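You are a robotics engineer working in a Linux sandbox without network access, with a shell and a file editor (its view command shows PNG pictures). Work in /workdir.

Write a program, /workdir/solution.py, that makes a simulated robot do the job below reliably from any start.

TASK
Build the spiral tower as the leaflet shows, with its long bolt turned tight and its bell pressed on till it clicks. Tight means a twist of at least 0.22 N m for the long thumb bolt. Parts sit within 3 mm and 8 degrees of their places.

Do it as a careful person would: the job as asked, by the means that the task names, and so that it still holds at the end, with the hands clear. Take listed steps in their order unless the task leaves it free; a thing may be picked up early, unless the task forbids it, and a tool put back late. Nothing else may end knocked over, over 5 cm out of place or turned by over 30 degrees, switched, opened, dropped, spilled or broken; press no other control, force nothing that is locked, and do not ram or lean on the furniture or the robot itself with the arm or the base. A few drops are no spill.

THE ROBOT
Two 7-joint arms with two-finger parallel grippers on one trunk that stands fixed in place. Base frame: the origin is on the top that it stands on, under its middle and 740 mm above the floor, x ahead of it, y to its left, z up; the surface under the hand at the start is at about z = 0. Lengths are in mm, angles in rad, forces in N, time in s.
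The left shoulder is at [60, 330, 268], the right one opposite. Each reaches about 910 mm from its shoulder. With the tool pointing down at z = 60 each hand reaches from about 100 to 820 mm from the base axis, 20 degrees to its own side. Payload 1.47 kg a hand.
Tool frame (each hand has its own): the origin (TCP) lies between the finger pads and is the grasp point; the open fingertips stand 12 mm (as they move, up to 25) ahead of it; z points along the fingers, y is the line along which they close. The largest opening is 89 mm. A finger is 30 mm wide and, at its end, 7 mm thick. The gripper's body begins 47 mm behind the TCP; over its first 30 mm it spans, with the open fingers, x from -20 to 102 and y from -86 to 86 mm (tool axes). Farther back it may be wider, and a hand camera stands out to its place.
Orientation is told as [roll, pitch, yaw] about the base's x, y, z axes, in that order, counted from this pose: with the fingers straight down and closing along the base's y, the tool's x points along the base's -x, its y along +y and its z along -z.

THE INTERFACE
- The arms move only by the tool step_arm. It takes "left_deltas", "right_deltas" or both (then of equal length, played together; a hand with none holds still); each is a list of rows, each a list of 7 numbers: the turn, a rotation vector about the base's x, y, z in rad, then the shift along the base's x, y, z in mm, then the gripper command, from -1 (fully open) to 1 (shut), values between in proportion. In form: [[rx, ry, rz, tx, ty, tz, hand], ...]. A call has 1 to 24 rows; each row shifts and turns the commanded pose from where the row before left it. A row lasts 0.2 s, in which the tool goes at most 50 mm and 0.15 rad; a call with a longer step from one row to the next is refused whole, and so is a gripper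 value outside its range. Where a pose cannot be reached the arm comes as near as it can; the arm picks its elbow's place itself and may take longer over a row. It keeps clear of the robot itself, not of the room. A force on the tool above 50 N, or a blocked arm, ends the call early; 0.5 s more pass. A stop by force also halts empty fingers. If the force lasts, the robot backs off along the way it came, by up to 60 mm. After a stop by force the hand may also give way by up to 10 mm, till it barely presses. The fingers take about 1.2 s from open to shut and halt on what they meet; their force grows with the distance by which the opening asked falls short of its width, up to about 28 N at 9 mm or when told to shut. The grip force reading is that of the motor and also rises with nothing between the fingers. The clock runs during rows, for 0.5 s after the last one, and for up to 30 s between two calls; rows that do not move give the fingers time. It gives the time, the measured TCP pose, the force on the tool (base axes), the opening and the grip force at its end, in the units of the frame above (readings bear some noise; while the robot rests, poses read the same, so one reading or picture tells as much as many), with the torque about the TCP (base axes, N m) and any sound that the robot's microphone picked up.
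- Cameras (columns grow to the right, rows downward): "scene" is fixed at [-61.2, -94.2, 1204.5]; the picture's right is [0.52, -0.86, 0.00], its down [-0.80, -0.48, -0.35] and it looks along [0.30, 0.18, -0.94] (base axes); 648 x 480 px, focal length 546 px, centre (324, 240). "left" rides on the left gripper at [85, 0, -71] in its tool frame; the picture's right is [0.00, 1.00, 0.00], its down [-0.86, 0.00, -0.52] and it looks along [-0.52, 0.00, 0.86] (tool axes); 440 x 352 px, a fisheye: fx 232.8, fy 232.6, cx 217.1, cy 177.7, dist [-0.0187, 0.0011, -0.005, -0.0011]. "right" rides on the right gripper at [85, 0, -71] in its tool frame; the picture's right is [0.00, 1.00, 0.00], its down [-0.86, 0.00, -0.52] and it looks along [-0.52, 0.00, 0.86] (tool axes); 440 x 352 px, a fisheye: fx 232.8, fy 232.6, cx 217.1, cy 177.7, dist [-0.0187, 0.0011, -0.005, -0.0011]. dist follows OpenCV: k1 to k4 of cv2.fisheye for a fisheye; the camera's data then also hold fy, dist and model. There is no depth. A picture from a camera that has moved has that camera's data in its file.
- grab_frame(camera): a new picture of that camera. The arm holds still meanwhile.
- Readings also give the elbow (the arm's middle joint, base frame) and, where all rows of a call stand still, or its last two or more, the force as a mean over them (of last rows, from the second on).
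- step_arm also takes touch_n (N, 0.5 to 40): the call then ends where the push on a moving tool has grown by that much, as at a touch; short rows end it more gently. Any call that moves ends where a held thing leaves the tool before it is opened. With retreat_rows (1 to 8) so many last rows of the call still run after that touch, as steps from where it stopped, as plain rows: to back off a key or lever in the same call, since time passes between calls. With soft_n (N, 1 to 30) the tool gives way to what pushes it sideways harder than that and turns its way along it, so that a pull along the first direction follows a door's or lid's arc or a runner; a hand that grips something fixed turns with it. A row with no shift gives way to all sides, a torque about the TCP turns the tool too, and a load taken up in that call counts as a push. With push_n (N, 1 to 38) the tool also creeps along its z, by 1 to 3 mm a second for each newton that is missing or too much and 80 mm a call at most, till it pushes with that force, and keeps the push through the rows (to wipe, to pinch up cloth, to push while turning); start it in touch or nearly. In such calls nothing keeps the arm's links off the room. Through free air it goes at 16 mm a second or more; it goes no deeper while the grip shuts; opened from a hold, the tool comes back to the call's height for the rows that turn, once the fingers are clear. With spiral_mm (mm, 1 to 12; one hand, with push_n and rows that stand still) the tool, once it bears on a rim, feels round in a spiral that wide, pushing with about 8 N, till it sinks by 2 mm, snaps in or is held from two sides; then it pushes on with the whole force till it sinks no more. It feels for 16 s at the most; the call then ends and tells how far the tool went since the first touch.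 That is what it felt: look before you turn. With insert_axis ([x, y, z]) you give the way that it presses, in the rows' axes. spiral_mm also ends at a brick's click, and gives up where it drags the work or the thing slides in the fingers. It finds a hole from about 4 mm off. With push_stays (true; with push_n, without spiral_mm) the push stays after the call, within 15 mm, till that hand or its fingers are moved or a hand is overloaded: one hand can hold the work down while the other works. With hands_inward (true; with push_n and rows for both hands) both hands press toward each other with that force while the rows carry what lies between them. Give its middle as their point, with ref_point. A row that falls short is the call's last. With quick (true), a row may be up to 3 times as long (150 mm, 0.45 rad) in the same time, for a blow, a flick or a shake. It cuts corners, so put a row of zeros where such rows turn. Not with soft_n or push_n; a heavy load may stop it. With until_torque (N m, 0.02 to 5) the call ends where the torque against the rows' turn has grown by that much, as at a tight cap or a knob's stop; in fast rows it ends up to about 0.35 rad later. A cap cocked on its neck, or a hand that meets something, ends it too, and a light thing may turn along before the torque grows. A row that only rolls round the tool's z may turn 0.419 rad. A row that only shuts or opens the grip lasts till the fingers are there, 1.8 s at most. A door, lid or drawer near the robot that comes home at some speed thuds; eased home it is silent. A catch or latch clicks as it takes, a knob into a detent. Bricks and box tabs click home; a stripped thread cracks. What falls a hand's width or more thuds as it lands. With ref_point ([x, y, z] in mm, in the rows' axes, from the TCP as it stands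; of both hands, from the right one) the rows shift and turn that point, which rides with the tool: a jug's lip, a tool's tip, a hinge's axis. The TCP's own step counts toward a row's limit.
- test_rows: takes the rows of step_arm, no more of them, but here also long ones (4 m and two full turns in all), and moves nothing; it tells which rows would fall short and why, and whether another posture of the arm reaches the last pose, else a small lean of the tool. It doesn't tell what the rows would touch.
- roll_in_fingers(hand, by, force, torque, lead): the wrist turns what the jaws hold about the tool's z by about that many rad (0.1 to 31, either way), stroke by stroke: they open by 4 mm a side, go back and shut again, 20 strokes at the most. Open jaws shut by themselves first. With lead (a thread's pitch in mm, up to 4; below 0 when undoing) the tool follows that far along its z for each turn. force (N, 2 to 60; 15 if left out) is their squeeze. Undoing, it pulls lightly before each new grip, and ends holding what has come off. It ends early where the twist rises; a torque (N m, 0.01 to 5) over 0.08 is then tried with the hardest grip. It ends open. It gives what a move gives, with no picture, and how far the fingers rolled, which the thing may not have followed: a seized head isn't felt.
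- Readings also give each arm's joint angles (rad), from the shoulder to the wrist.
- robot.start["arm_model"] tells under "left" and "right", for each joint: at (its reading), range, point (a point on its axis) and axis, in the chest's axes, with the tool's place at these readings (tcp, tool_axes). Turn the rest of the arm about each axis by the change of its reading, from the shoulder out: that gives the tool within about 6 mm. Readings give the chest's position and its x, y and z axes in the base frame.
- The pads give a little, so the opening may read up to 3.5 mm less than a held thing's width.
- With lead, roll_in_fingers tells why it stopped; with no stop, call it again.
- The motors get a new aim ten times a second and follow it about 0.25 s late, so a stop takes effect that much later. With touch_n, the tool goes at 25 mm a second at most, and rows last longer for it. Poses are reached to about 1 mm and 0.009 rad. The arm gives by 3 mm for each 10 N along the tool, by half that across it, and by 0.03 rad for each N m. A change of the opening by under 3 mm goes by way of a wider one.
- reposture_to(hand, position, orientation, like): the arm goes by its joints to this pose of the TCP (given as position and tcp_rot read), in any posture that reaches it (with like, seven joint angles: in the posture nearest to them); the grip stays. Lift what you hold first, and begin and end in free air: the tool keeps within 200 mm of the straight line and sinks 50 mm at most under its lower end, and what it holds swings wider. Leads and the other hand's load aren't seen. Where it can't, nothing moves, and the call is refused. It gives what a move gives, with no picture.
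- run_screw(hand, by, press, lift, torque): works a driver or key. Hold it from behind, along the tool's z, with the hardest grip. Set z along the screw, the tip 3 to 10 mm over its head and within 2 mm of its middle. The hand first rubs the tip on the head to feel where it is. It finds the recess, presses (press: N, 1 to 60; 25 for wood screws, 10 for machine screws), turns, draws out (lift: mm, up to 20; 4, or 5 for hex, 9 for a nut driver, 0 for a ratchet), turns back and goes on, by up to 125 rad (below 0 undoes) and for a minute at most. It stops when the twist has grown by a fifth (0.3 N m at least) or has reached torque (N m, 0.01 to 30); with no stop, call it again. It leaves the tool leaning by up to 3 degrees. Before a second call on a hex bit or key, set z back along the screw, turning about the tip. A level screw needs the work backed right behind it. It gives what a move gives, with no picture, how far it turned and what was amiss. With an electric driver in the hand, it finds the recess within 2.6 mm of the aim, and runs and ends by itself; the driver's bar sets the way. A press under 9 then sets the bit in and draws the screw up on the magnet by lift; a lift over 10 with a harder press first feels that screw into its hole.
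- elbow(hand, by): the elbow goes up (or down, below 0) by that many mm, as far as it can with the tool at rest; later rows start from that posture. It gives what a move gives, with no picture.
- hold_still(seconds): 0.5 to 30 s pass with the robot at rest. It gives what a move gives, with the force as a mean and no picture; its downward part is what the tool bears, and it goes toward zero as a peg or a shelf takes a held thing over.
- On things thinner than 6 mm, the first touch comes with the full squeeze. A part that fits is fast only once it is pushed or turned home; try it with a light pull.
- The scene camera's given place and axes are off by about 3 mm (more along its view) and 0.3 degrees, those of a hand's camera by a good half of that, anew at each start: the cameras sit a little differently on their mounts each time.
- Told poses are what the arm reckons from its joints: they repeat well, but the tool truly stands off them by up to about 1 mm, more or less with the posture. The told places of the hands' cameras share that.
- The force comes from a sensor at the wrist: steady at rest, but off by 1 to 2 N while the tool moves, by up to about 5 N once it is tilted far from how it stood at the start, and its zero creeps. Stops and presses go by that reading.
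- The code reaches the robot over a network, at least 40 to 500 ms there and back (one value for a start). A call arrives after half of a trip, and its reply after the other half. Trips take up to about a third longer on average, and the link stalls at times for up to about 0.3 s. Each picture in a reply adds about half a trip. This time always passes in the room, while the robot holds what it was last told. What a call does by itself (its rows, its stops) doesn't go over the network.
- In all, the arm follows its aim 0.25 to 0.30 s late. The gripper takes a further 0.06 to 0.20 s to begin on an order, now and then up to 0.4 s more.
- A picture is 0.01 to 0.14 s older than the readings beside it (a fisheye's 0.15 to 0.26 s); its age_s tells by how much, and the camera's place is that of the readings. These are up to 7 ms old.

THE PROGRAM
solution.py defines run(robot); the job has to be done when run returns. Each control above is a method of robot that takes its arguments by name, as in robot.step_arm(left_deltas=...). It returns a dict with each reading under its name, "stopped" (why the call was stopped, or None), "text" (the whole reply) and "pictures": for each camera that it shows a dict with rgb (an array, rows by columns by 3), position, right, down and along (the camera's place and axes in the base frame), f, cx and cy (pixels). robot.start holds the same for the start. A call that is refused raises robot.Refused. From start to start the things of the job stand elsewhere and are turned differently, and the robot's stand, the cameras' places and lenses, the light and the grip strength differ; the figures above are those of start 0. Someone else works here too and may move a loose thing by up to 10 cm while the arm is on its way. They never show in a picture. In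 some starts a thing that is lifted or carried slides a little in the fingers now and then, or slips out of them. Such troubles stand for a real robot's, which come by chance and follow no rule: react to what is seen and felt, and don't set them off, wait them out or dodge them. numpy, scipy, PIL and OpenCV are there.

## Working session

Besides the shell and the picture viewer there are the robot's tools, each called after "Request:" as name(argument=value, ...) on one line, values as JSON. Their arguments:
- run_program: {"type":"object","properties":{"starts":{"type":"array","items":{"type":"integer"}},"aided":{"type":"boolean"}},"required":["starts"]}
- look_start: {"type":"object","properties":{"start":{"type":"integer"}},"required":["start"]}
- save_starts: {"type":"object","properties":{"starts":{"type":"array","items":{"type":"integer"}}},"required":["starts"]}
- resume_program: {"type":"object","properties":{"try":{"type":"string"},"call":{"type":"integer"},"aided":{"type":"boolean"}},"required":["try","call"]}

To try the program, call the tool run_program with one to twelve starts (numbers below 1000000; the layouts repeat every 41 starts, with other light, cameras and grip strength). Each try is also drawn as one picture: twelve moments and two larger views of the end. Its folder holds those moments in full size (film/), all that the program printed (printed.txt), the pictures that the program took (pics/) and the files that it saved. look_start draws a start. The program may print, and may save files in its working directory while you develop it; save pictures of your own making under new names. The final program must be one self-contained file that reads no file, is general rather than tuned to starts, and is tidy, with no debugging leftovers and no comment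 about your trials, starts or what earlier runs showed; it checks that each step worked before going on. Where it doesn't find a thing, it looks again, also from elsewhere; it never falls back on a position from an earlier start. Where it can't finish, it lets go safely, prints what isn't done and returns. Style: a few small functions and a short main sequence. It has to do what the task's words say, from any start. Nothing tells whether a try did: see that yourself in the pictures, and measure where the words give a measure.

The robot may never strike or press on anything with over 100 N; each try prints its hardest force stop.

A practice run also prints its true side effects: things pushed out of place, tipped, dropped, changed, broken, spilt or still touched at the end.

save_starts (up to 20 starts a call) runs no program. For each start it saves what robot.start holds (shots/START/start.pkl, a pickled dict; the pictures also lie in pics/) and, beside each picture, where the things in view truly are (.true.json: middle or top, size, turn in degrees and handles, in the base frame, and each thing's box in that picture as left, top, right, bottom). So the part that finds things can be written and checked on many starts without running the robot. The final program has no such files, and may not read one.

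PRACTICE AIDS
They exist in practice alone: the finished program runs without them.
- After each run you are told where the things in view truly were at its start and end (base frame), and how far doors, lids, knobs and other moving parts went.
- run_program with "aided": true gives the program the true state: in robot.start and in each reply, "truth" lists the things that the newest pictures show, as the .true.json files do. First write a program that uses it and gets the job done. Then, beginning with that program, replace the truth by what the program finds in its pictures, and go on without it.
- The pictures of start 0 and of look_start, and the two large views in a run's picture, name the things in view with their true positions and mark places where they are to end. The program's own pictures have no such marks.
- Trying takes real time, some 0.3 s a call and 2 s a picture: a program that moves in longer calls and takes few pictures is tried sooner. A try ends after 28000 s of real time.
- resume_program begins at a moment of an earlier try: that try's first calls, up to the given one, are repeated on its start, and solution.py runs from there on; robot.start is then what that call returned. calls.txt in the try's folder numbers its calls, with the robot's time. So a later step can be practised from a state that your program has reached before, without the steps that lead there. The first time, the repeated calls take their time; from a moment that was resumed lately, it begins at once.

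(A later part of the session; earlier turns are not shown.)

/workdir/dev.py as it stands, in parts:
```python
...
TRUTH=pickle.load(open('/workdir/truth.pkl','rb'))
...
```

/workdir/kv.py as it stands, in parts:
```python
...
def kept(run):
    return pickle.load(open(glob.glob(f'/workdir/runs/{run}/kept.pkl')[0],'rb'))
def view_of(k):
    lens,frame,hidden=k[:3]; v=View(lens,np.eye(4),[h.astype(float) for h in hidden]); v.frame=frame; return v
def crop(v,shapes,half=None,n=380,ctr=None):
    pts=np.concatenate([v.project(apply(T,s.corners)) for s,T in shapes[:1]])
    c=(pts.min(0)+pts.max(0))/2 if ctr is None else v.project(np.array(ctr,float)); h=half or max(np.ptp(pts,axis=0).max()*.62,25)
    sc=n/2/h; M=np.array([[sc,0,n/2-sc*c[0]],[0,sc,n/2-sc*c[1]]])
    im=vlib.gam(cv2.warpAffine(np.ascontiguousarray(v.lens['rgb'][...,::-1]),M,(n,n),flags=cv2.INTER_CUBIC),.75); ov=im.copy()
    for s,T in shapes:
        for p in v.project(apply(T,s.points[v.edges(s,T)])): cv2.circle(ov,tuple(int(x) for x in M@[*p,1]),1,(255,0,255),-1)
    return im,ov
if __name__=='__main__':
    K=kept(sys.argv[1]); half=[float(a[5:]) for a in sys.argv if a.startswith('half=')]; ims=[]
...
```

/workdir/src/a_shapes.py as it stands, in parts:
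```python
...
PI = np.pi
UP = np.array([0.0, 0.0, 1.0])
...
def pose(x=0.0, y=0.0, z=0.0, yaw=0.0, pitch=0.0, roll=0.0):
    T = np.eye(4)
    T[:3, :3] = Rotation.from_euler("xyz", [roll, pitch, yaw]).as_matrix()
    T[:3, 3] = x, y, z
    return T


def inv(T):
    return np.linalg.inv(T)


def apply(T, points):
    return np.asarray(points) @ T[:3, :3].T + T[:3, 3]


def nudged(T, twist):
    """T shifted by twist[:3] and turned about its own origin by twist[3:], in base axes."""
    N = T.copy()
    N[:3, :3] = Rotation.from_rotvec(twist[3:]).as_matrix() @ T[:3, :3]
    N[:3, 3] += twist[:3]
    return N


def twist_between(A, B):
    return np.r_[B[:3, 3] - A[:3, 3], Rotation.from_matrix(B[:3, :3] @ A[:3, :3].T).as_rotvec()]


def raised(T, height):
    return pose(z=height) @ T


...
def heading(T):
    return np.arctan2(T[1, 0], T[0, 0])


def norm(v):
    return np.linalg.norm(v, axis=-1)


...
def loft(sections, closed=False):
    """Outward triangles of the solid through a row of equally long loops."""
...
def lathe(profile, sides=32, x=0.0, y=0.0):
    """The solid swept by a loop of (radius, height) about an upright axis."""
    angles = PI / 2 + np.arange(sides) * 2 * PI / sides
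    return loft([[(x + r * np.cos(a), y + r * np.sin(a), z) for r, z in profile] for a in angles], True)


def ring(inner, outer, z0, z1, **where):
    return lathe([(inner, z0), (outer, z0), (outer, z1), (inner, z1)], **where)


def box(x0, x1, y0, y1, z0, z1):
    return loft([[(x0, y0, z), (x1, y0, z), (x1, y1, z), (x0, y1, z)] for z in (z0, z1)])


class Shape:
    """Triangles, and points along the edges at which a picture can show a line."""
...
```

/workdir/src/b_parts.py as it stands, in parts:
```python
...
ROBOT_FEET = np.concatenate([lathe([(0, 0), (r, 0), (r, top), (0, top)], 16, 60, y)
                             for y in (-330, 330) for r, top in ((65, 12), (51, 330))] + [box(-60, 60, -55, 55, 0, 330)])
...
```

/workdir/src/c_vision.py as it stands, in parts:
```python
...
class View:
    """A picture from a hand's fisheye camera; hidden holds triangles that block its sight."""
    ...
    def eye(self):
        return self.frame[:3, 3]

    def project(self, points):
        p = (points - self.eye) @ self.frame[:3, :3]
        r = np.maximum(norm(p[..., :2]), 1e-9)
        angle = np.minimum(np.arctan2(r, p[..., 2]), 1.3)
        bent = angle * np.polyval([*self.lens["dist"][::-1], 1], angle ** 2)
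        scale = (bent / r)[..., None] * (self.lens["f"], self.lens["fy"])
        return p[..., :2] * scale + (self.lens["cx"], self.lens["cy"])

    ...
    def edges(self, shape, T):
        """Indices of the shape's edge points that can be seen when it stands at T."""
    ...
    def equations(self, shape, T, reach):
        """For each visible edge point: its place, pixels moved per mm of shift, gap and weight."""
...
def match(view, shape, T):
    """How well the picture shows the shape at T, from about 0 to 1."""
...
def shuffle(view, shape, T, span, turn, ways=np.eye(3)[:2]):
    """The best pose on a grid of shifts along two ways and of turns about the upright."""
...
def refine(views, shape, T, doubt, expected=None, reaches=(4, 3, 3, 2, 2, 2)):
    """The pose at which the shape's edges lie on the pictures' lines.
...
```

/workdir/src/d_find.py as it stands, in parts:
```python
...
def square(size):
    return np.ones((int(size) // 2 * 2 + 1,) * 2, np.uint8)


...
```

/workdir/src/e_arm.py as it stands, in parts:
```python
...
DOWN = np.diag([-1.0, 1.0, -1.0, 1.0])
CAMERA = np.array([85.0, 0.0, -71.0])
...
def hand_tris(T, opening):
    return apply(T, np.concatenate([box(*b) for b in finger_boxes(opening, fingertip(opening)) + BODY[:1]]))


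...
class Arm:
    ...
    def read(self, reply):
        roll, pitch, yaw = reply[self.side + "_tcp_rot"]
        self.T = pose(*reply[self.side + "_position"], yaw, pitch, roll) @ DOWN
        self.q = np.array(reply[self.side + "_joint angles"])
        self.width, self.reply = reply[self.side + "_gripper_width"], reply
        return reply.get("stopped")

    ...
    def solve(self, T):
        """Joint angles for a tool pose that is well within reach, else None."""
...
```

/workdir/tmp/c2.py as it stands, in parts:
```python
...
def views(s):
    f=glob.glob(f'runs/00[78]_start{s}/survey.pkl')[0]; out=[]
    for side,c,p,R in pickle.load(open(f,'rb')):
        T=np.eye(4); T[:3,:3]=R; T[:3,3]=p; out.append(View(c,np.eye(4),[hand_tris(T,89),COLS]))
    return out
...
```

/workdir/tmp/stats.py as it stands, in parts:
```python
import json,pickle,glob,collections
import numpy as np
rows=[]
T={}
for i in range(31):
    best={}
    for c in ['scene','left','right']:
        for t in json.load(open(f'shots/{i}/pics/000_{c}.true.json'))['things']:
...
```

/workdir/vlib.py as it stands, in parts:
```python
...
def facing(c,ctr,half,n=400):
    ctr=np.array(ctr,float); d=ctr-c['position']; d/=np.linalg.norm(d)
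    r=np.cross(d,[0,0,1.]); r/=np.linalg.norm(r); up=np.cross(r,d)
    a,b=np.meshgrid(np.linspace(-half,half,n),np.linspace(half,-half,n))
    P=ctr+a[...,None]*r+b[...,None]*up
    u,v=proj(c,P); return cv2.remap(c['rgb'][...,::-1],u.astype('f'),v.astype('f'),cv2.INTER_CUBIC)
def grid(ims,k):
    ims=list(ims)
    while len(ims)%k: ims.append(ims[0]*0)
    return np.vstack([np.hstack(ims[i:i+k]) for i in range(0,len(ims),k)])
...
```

View /workdir/tmp/k.png

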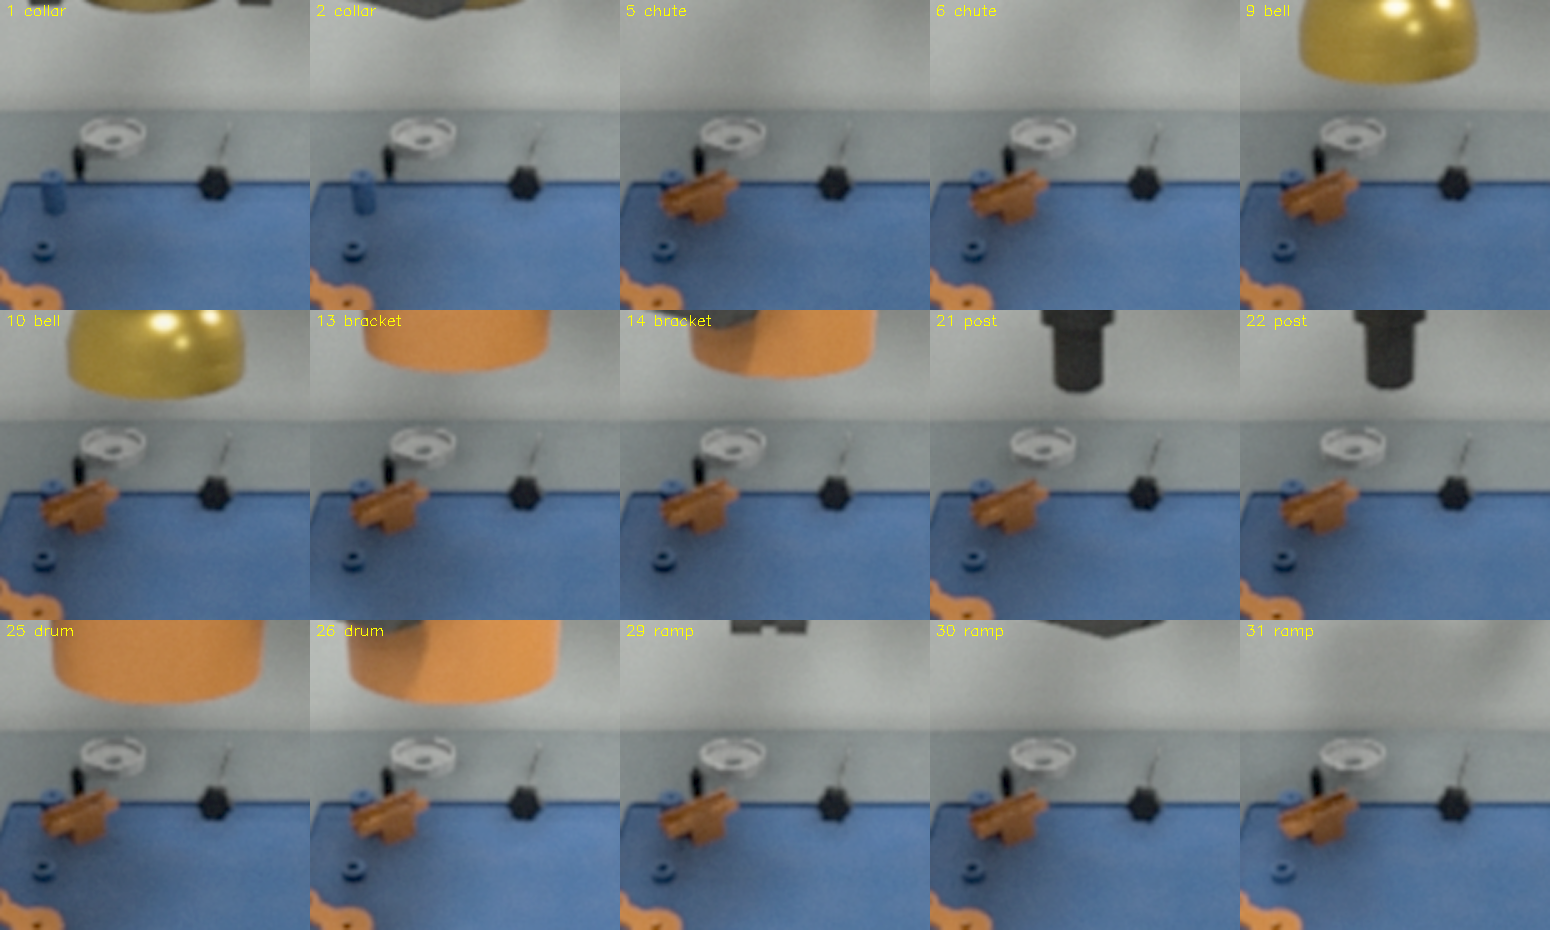

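```bash
cd /workdir && cat > tmp/d2.py <<'E'
from kv import *
V=pickle.load(open('/workdir/runs/006_start2/views.pkl','rb'))
ims=[]
for i in (1,3,9,11,13,15,21,23,25,27):
    c=V[i][1]; im=c['rgb'][...,::-1]
    h=62; cx,cy=217,95
    ims.append(vlib.gam(cv2.resize(np.ascontiguousarray(im[cy-h-5:cy+h-5,cx-h:cx+h]),(310,310),interpolation=cv2.INTER_CUBIC),.65))
    cv2.putText(ims[-1],f'{i} {V[i][0]}',(5,15),0,.5,(0,255,255))
W=pickle.load(open('/workdir/runs/005_start2/views.pkl','rb'))
t=[t for t in TRUTH[2] if 'bolt' in t['name']][0]; ax=np.array([np.cos(np.radians(168)),np.sin(np.radians(168)),0])
for i in range(10,15):
    ims.append(vlib.gam(vlib.facing(W[i][1],(372,-505,16),32,310),.5))
cv2.imwrite('tmp/k.png',vlib.grid(ims,5))
E
python tmp/d2.py
```

```text
(no output)
```

View /workdir/tmp/k.png

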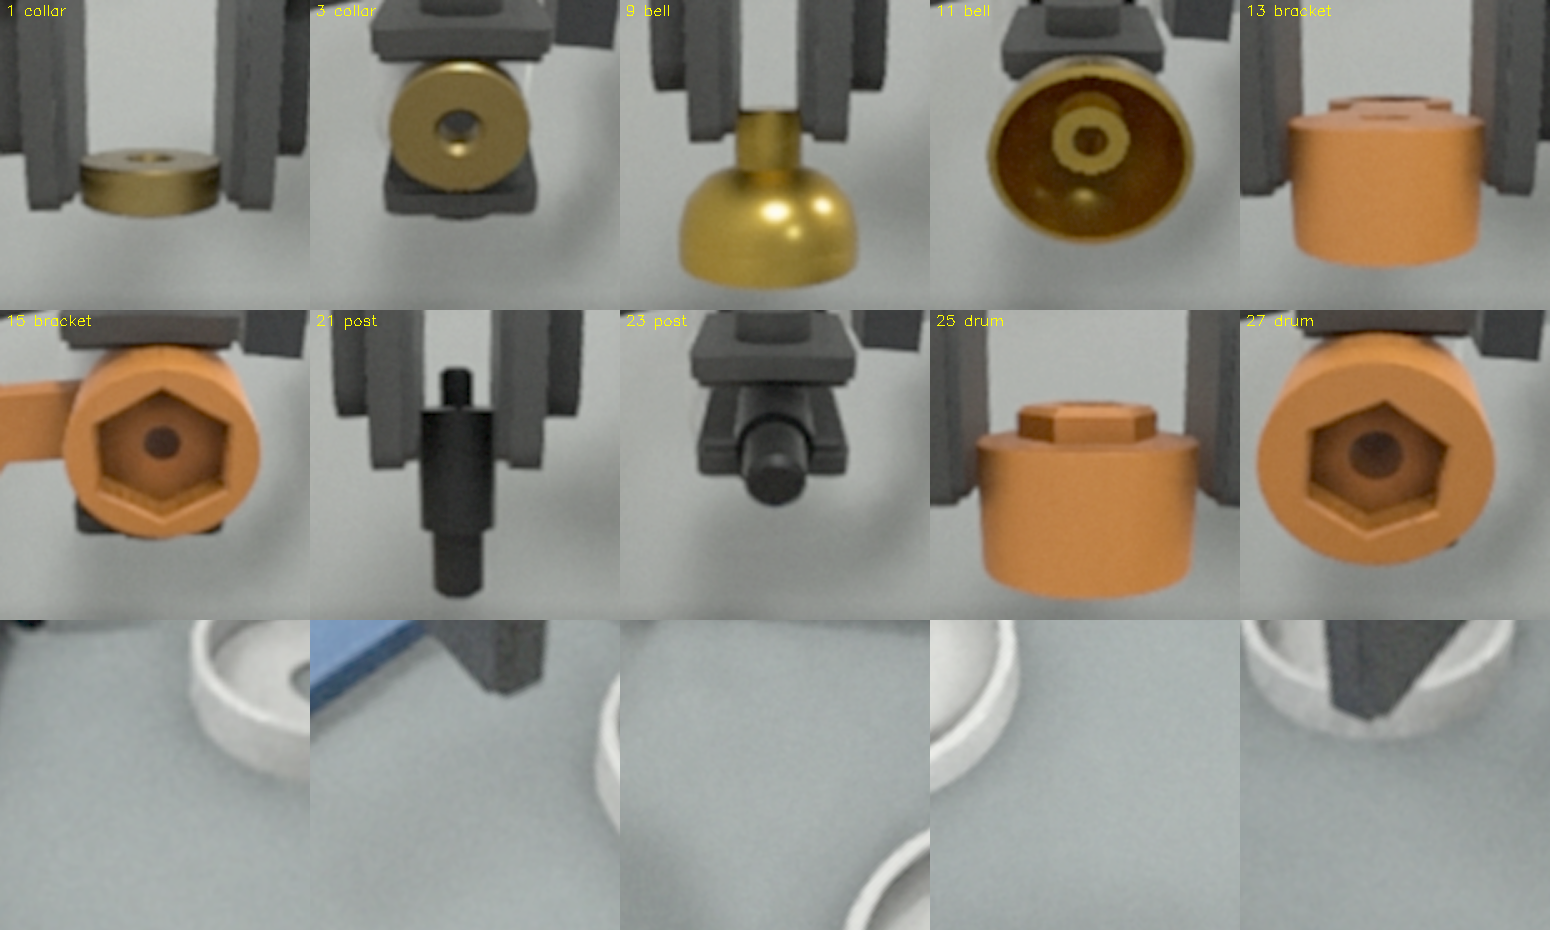

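```bash
cd /workdir && cat > fitd.py <<'E'
"""parametric dimension fit over groups of views (each group shares one pose)"""
from kv import *
def mnt(t): return nudged(np.eye(4),np.array(t)/[1,1,1,57,57,57])
MR,ML=mnt([1.82,.62,2.31,-.04,.34,.14]),mnt([.86,.28,-2.7,-.21,.12,.07])
def handview(c,M,w=89):
    v=View(c,M); cam=np.eye(4); cam[:3,:3]=np.array([[0,1,0],[-.857,0,-.515],[-.515,0,.857]]).T; cam[:3,3]=CAMERA
    v.hidden=[hand_tris(v.told@inv(cam),w)]; return v
def fit(make,P,groups,free=None,reaches=(3,3,2,2,2,1.5,1.5),prior=1.5):
    """groups: [views,T,doubt]"""
    names=list(free or P); P=dict(P); P0=dict(P)
    for reach in reaches:
        s=make(**P); n=len(names); H=np.zeros((n+6*len(groups),)*2); b=np.zeros(len(H))
        D=[]
        for k in names:
            s2=make(**{**P,k:P[k]+.01})
            D.append((s2.points-s.points)/.01 if s2.points.shape==s.points.shape else None)
            if D[-1] is None or abs(D[-1]).max()>20:
                from scipy.spatial import cKDTree
                D[-1]=(s2.points[cKDTree(s2.points).query(s.points)[1]]-s.points)/.01; D[-1][norm(D[-1])>5]=0
        for i,k in enumerate(names): H[i,i]+=1/prior**2; b[i]+=(P0[k]-P[k])/prior**2
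        for g,G in enumerate(groups):
            views,T,doubt=G[:3]; sl=slice(n+6*g,n+6*g+6)
            if len(G)<4: G.append(T.copy())
            H[sl,sl]+=np.diag(1/np.square(doubt)); b[sl]+=twist_between(T,G[3])/np.square(doubt)
            for v in views:
                idx=v.edges(s,T); p,sl_,gap,w=v.equations(s,T,reach); J=np.zeros((len(p),len(H)))
                for i in range(n): J[:,i]=np.sum(sl_*(D[i][idx]@T[:3,:3].T),1)
                J[:,sl]=np.c_[sl_,np.cross(p-T[:3,3],sl_)]
                H+=J.T@(J*w[:,None]); b+=J.T@(w*gap)
        x=np.linalg.solve(H,b)
        for i,k in enumerate(names): P[k]+=x[i]
        for g,G in enumerate(groups): G[1]=nudged(G[1],x[n+6*g:n+6*g+6])
    sd=np.sqrt(np.diag(np.linalg.inv(H)))
    s=make(**P); print({k:f'{P[k]:.1f}±{sd[i]:.1f}' for i,k in enumerate(names)},[np.round(np.mean([match(v,s,G[1]) for v in G[0]]),2).item() for G in groups])
    return s
def show(s,groups,n=8):
    return [crop(v,[(s,G[1])],n=260)[1] for G in groups for v in G[0]][:n]
V5=pickle.load(open('/workdir/runs/005_start2/views.pkl','rb')); V6=pickle.load(open('/workdir/runs/006_start2/views.pkl','rb'))
def side(i,shape,grip_z):
    """group for a side view of a held part"""
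    _,c,p,R,w=V6[i]; Th=np.eye(4); Th[:3,3]=p; Th[:3,:3]=R
    v=View(c,ML,[hand_tris(Th,w)]); best=None
    for yaw in np.arange(12)*PI/36:
        T=Th@inv(pose(0,0,grip_z,yaw)@DOWN); T=shuffle(v,shape,T,9,0,np.array([UP,[1,0,0]])); T=refine([v],shape,T,[2,1,3,.02,.02,.1]); m=match(v,shape,T)
        if best is None or m>best[0]: best=m,T
    return [[v],best[1],[2,.7,3,.02,.02,.2]]
E
cat > tmp/d3.py <<'E'
from fitd import *
K=kept('011_start2')
def hexb(af,bore,z0,z1,ch):
    secs=[]
    for i in range(24):
        a=PI/2+i*PI/12; c=np.cos((i%4-2)*PI/12)
        secs.append([(r*np.cos(a),r*np.sin(a),z) for r,z in ((bore,z0),(af/2/c,z0),(af/2/c,z1-ch),((af/2-ch)/c,z1),(bore+ch,z1),(bore,z1-ch))])
    return loft(secs,True)
def drum(r,h,top,af,bore,ch): return Shape(ring(bore,r,0,h),hexb(af,bore,h,top,ch))
P=dict(r=19.8,h=24.3,top=30,af=22,bore=4.3,ch=1.2)
flat=[2,2,.02,1e-3,1e-3,.1]
G=[[[view_of(K[0])],K[0][4],flat],[[view_of(K[1])],raised(K[1][4],-K[1][4][2,3]),flat],[[view_of(K[4])],pose(*K[4][4][:2,3],22,heading(K[4][4])),flat]]
G+=[side(25,drum(**P),37),side(26,drum(**P),37)]
s=fit(drum,P,G); ims=show(s,G,5)
def ramp(hub,h,top,af,bore,ch,r0,r1,r2,r3,wall,floor,s0,s1,sw,z0,gap):
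    def ht(r0,r1,z0,z1): return loft([[(-r*np.sin(PI*t),r*np.cos(PI*t),z+12*(1-t)) for r,z in ((r0,z0),(r1,z0),(r1,z1),(r0,z1))] for t in np.linspace(gap/140,1-gap/140,19)])
    return Shape(ring(bore,hub,0,h),hexb(af,bore,h,top,ch),ht(r0,r1,z0,wall),ht(r2,r3,z0,wall),ht(r0+1,r3-1,z0+.3,floor),*[apply(pose(yaw=a),box(16,35,-sw,sw,s0,s1)) for a in (5*PI/6,7*PI/6)])
P=dict(hub=17.6,h=12,top=17.6,af=22,bore=4.3,ch=1.2,r0=34.5,r1=37,r2=53,r3=55.5,wall=10.3,floor=2,s0=7.9,s1=11.5,sw=4.2,z0=0,gap=.3)
G=[]
for name in ('rampW','rampG'):
    vs=[v for v in V5 if v[0]==name]; mid=np.mean([v[1]['position'][:2] for v in vs],0)
    t=min((t for t in TRUTH[2] if t['name']=='spiral ramp'),key=lambda t:norm(t['centre'][:2]-mid)); T=pose(*t['centre'][:2],t['foot_top_z'][0],np.radians(t['yaw']))@pose(18.9)
    G.append([[handview(v[1],ML if mid[1]>0 else MR) for v in vs],T,[2,2,.1,1e-3,1e-3,.1]])
s=fit(ramp,P,G); ims+=show(s,G,10)[3:8]
def brk(r,h,bore,aw,z0,ri,ro,d,ch): 
    R=pose(yaw=2*PI/3)@pose(d); return Shape(ring(bore,r,0,h),apply(R,box(-30,-12,-aw,aw,z0,h-.01)),apply(R,ring(ri,ro,z0,h)))
P=dict(r=17.2,h=22,bore=3.3,aw=7.5,z0=18,ri=9.4,ro=14.7,d=45.5,ch=0)
t=[t for t in TRUTH[2] if 'bracket' in t['name']][0]; T=pose(*t['centre'][:2],4,np.radians(t['yaw']))@pose(9.4,-17.7)
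G=[[[handview(v[1],MR) for v in V5 if v[0]=='bracket'],T,[2,2,.1,1e-3,1e-3,.1]]]
s=fit(brk,P,G); ims+=show(s,G,5)
cv2.imwrite('tmp/k.png',vlib.grid(ims,5))
E
time OMP_NUM_THREADS=1 python tmp/d3.py
```

```text
{'r': '20.0±0.1', 'h': '23.9±0.1', 'top': '30.0±0.1', 'af': '22.2±0.1', 'bore': '4.5±0.1', 'ch': '1.3±0.1'} [0.69, 0.64, 0.54, 0.71, 0.64]
{'hub': '18.1±0.0', 'h': '12.2±0.1', 'top': '17.6±0.1', 'af': '22.3±0.1', 'bore': '4.2±0.1', 'ch': '1.0±0.1', 'r0': '34.7±0.0', 'r1': '37.3±0.0', 'r2': '53.6±0.0', 'r3': '55.2±0.0', 'wall': '9.7±0.1', 'floor': '1.1±0.7', 's0': '9.0±0.3', 's1': '11.8±0.1', 'sw': '4.4±0.1', 'z0': '1.0±0.1', 'gap': '0.1±0.1'} [0.65, 0.66]
{'r': '17.3±0.1', 'h': '22.2±0.2', 'bore': '2.9±0.1', 'aw': '7.8±0.1', 'z0': '18.8±0.3', 'ri': '9.1±0.1', 'ro': '14.9±0.1', 'd': '46.3±0.2', 'ch': '0.0±1.5'} [0.6]
real	0m12.095s
user	0m11.795s
sys	0m0.169s
```

View /workdir/tmp/k.png

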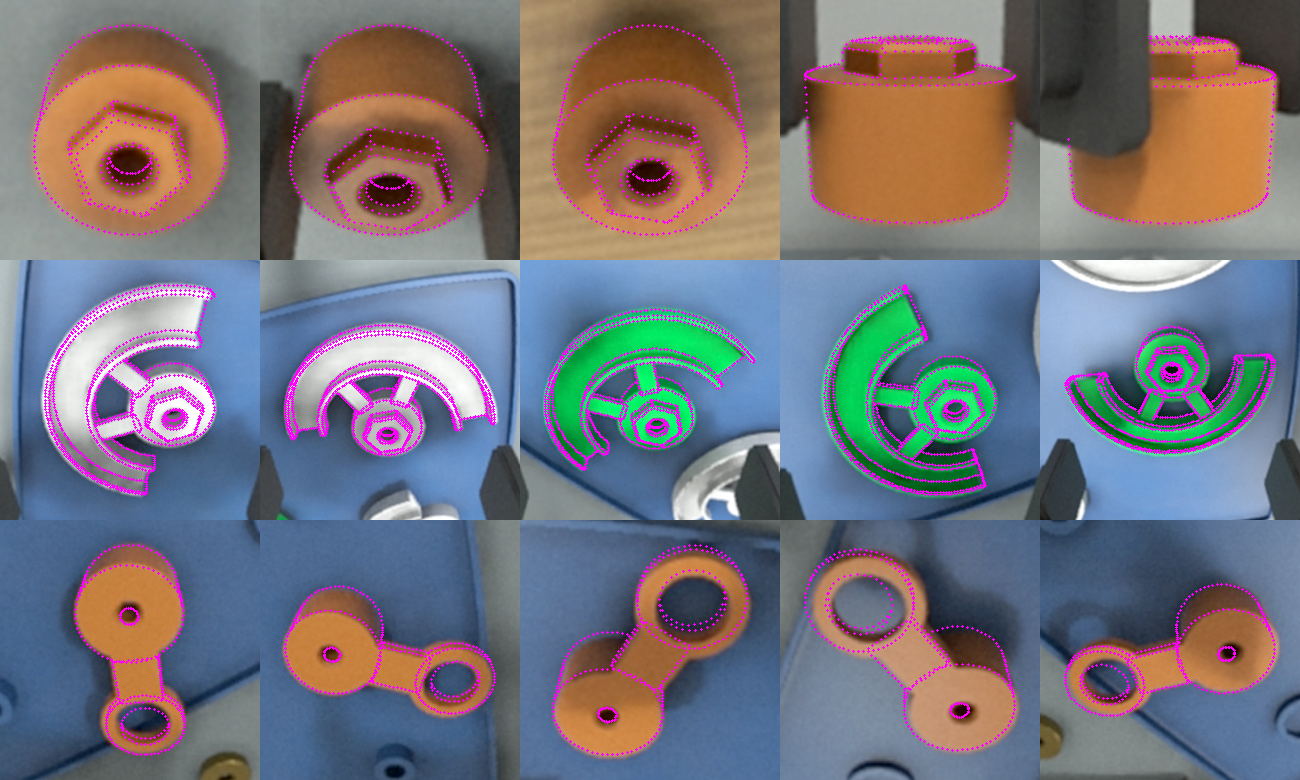

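```bash
cd /workdir && cat > tmp/d4.py <<'E'
from fitd import *
K=kept('011_start2'); flat=[2,2,.1,1e-3,1e-3,.1]
def tr(n): return [t for t in TRUTH[2] if n in t['name']][0]
def orbit(name,T,d=flat): return [[handview(v[1],MR) for v in V5 if v[0]==name],T,d]
def brk(r,h,bore,aw,a0,a1,z0,z1,ri,ro,d): 
    R=pose(yaw=2*PI/3)@pose(d); return Shape(ring(bore,r,0,h),apply(R,box(-30,-12,-aw,aw,a0,a1)),apply(R,ring(ri,ro,z0,z1)))
P=dict(r=17.2,h=22,bore=3.3,aw=7.5,a0=15,a1=19.9,z0=14,z1=20,ri=9.4,ro=14.7,d=45.5)
t=tr('bracket'); G=[orbit('bracket',pose(*t['centre'][:2],4,np.radians(t['yaw']))@pose(9.4,-17.7))]
s=fit(brk,P,G,prior=3); ims=show(s,G,3)
def post(r0,h0,r1,h1,r2,h2): return Shape(lathe([(0,0),(r0-.8,0),(r0,.8),(r0,h0),(r1,h0),(r1,h1),(r2,h1),(r2,h2),(0,h2)],24))
P=dict(r0=4.3,h0=12,r1=6.6,h1=35,r2=2.7,h2=42.5)
G=[side(21,post(**P),48),orbit('post',pose(448,-464,0))]; s=fit(post,P,G); ims+=show(s,G,2)
def col(r,h,bore): return Shape(ring(bore,r,0,h))
P=dict(r=13.2,h=8,bore=3.5); G=[side(1,col(**P),24),side(3,col(**P),24)]; s=fit(col,P,G); ims+=show(s,G,2)
def bell(r,a,b,c,d,hd,rs,h,hs,rr): return Shape(lathe([(0,hs),(rr,hs),(rr,15),(r-1.3,5),(r-1.3,0),(r,0),(a,5),(b,9.5),(c,13.5),(d,17),(rs,hd),(rs,h),(0,h)]))
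P=dict(r=16.5,a=16.4,b=15.7,c=13.8,d=10.5,hd=19.5,rs=5.8,h=30,hs=6,rr=6); G=[side(9,bell(**P),48),side(11,bell(**P),48)]; s=fit(bell,P,G); ims+=show(s,G,2)
def fun(r0,h0,r1,h1,h,w,ri,hi): return Shape(lathe([(ri,0),(r0,0),(r0,h0),(r1,h1),(r1,h),(r1-w,h),(r1-w,h1+1),(ri,hi)]))
P=dict(r0=8.8,h0=8,r1=24,h1=24,h=32,w=2.7,ri=7,hi=10); G=[[[handview(V6[i][1],MR) for i in (32,33,34)],pose(475,-31,0),flat]]; s=fit(fun,P,G,prior=3); ims+=show(s,G,3)
def bolt(r,L,af,rt,ht): return Shape(lathe([(0,0),(rt,0),(rt,ht),(r,ht+1),(r,L),(0,L)],16),lathe([(0,L),(af/2/.866,L),(af/2/.866,158),(0,158)],6))
P=dict(r=3,L=141,af=29.4,rt=2.2,ht=5); best=None
vs=[handview(v[1],MR) for v in V5 if v[0]=='bolt']
for a in np.radians(np.arange(0,360,3)):
    T=pose(307,-503,11.3,a)@pose(pitch=np.radians(85))@pose(z=-79,yaw=0); m=np.mean([match(v,bolt(**P),shuffle(v,bolt(**P),T,3,0)) for v in vs[:2]])
    if best is None or m>best[0]: best=m,T,a
print(best[0],np.degrees(best[2])); G=[[vs,best[1],[3,3,3,.03,.03,.03]]]; s=fit(bolt,P,G,prior=3,reaches=(6,5,4,3,3,2,2,2)); print(G[0][1])
ims+=[crop(v,[(s,G[0][1])],35,260,apply(G[0][1],[0,0,148]))[1] for v in vs]+[crop(v,[(s,G[0][1])],20,260,apply(G[0][1],[0,0,8]))[k] for v in vs[1:2] for k in (0,1)]+[crop(vs[2],[(s,G[0][1])],20,260,apply(G[0][1],[0,0,8]))[0]]
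cv2.imwrite('tmp/k.png',vlib.grid(ims,5))
E
time OMP_NUM_THREADS=1 python tmp/d4.py
```

```text
{'r': '17.2±0.1', 'h': '22.5±0.2', 'bore': '2.8±0.1', 'aw': '7.8±0.1', 'a0': '17.5±0.5', 'a1': '20.3±0.3', 'z0': '13.9±0.4', 'z1': '19.7±0.2', 'ri': '9.1±0.1', 'ro': '14.6±0.1', 'd': '46.7±0.2'} [0.57]
{'r0': '4.4±0.1', 'h0': '12.8±0.4', 'r1': '6.5±0.1', 'h1': '35.0±0.2', 'r2': '2.6±0.1', 'h2': '42.1±0.2'} [0.68, 0.55]
{'r': '13.3±0.1', 'h': '7.7±0.2', 'bore': '3.7±0.1'} [0.59, 0.64]
{'r': '16.7±0.1', 'a': '16.4±0.2', 'b': '16.0±0.2', 'c': '13.8±0.4', 'd': '9.5±0.6', 'hd': '18.1±0.3', 'rs': '5.9±0.1', 'h': '29.0±0.3', 'hs': '7.8±0.3', 'rr': '6.6±0.1'} [0.62, 0.78]
{'r0': '8.8±3.0', 'h0': '8.0±3.0', 'r1': '24.4±0.1', 'h1': '22.8±0.3', 'h': '32.4±0.2', 'w': '3.4±0.1', 'ri': '6.7±0.1', 'hi': '8.9±0.3'} [0.79]
0.5821892820288455 78.0
{'r': '2.4±0.0', 'L': '141.6±0.2', 'af': '28.3±0.2', 'rt': '1.4±0.2', 'ht': '4.7±0.2'} [0.62]
[[   0.02   -0.98    0.21  289.48]
 [   0.1     0.22    0.97 -580.1 ]
 [  -0.99    0.01    0.11    4.62]
 [   0.      0.      0.      1.  ]]
real	0m22.693s
user	0m22.326s
sys	0m0.219s
```

View /workdir/tmp/k.png

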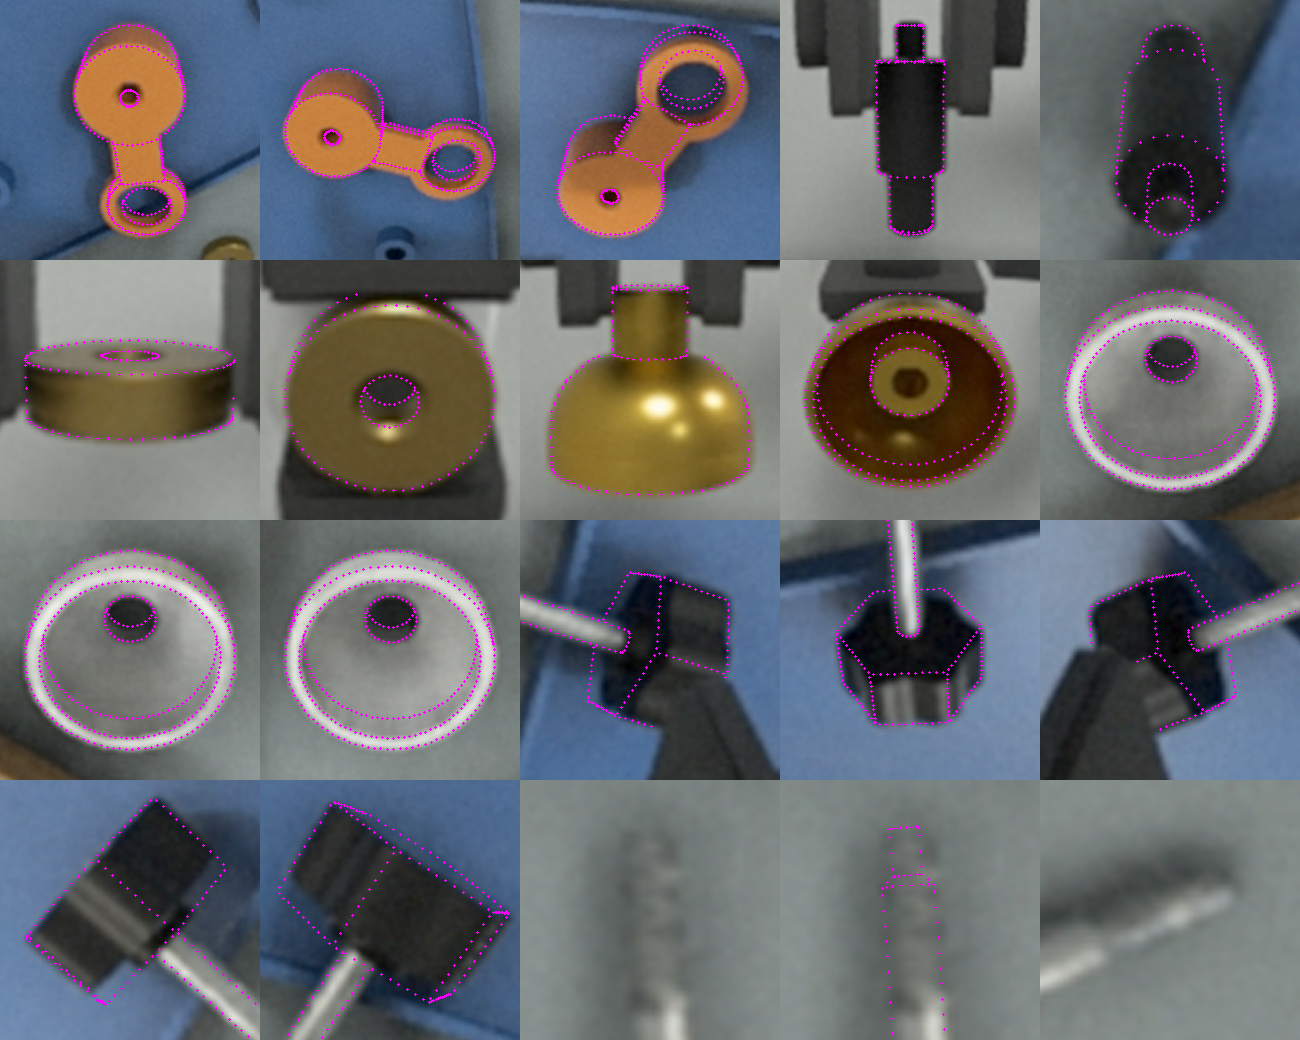

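```bash
cd /workdir && cat > tmp/d5.py <<'E'
from fitd import *
t=[t for t in TRUTH[2] if 'bracket' in t['name']][0]; T=pose(*t['centre'][:2],4,np.radians(t['yaw']))@pose(9.4,-17.7)
vs=[handview(v[1],MR) for v in V5 if v[0]=='bracket']
T=refine(vs,Shape(ring(3.3,17.3,0,22)),T,[2,2,.1,1e-3,1e-3,1e-3])
ims=[]
for z in (22,20):
  for v in vs:
    a,b=np.meshgrid(np.linspace(-22,22,264),np.linspace(68,-20,528)); P=apply(T@pose(yaw=PI/6),np.dstack([a,b,0*a+z])); px=v.project(P).astype('f')
    im=vlib.gam(cv2.remap(np.ascontiguousarray(v.lens['rgb'][...,::-1]),px,None,cv2.INTER_CUBIC),.8)
    for y,r in ((0,17.3),(45,15),(45,9.3)):
        for q in np.arange(0,6.3,.2): cv2.circle(im,(int(132+6*r*np.cos(q)),int((68-y+r*np.sin(q))*6)),1,(255,0,255),-1)
    ims.append(im)
cv2.imwrite('tmp/k.png',vlib.grid(ims,5))
E
OMP_NUM_THREADS=1 python tmp/d5.py
```

```text
(no output)
```

View /workdir/tmp/k.png

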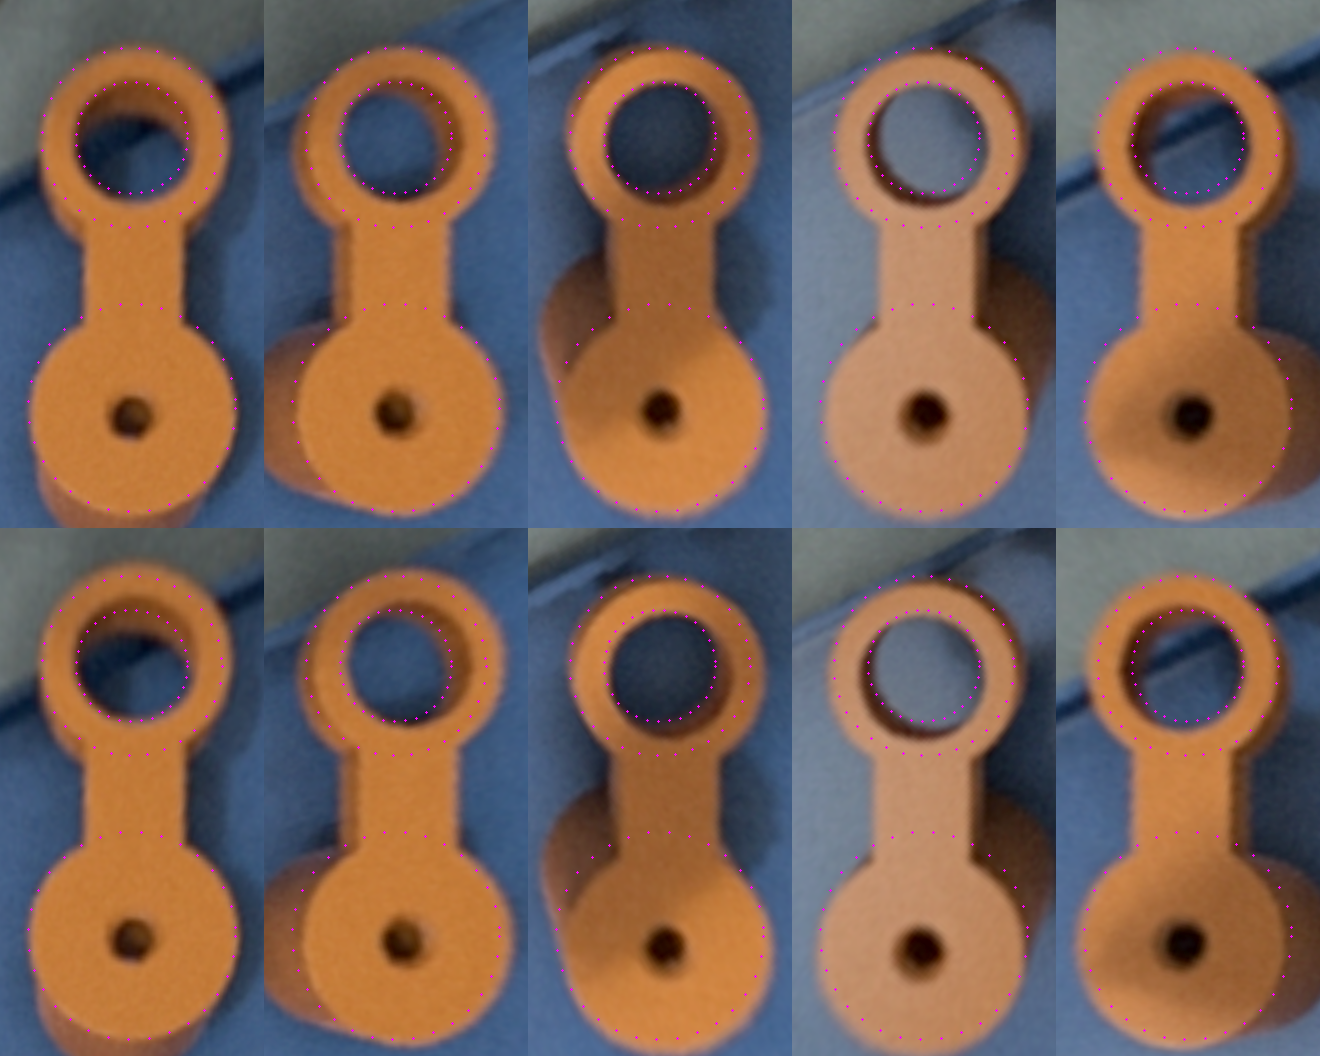

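```bash
cd /workdir && python - <<'E'
import cv2,glob,numpy as np
f=sorted(glob.glob('runs/011_start25/film/*')); print([x.split('/')[-1] for x in f])
a=cv2.imread('runs/011_start25/pics/000_scene.png'); b=cv2.imread(f[-4]); b=cv2.resize(b,(int(b.shape[1]*480/b.shape[0]),480))
cv2.imwrite('tmp/k.png',np.hstack([a,b]))
import pickle
m=pickle.load(open('runs/011_start25/model.pkl','rb'))['left']; print(np.round(m['point']),np.round(m['at'],2))
E
```

```text
['00_0s.png', '01_10s.png', '02_17s.png', '03_22s.png', '04_28s.png', '05_45s.png', '06_52s.png', '07_60s.png', '08_67s.png', '09_74s.png', '10_100s.png', '11_102s.png']
[[ 60. 330.   0.]
 [ 60. 330.   0.]
 [ 24. 360. 289.]
 [ 70. 336. 298.]
 [376. 172. 247.]
 [376. 172. 247.]
 [442. 135. 150.]] [ 0.7  -0.16 -0.22  2.1  -0.04  1.21 -2.64]
```

View /workdir/tmp/k.png

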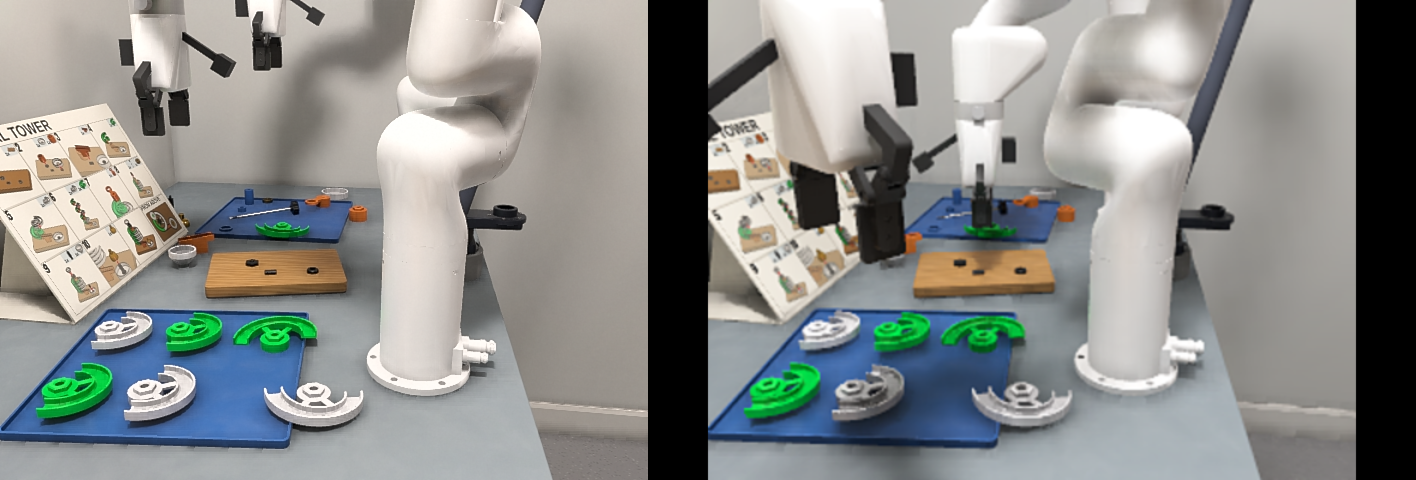

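```bash
cd /workdir && cat >> kv.py <<'E'
E
python - <<'E'
import re
s=open('/workdir/kv.py').read()
s=s.replace("if __name__",'''import json
CAMF=np.eye(4); CAMF[:3,:3]=np.array([[0,1,0],[-.857,0,-.515],[-.515,0,.857]]).T; CAMF[:3,3]=CAMERA
def pic(f,w=89,M=np.eye(4)):
    c={k:(np.array(v) if isinstance(v,list) else v) for k,v in json.load(open(f[:-4]+'.json')).items()}; c['rgb']=cv2.imread(f)[...,::-1].copy()
    v=View(c,M); v.hidden=[hand_tris(v.told@inv(CAMF),w),ROBOT_FEET]; return v
def pics(run): return [f for f in sorted(glob.glob(f'/workdir/runs/{run}/pics/*.png')) if not f.split('/')[-1].startswith('000')]
if __name__''')
open('/workdir/kv.py','w').write(s)
E
cat > tmp/e1.py <<'E'
from kv import *
fs=pics('011_start14')[:6]; print(json.load(open(fs[0][:-4]+'.json')).keys())
vs=[pic(f) for f in fs]; ims=[vlib.gam(np.ascontiguousarray(v.lens['rgb'][...,::-1]),.8) for v in vs]
for v,im in zip(vs,ims): cv2.circle(im,tuple(int(x) for x in v.project(np.array([241,-57,19.]))),22,(255,0,255)); print(v.eye)
cv2.imwrite('tmp/k.png',vlib.grid(ims,3))
E
python tmp/e1.py
```

```text
dict_keys(['position', 'right', 'down', 'along', 'f', 'cx', 'cy', 'fy', 'dist', 'model', 'age_s'])
[ 380.5 -304.8  340.2]
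[ 380.2 -124.2  340.1]
[380.4 596.2 339.4]
[380.3 416.2 339. ]
[379.5 236.1 339.6]
[379.7  56.2 339.5]
```

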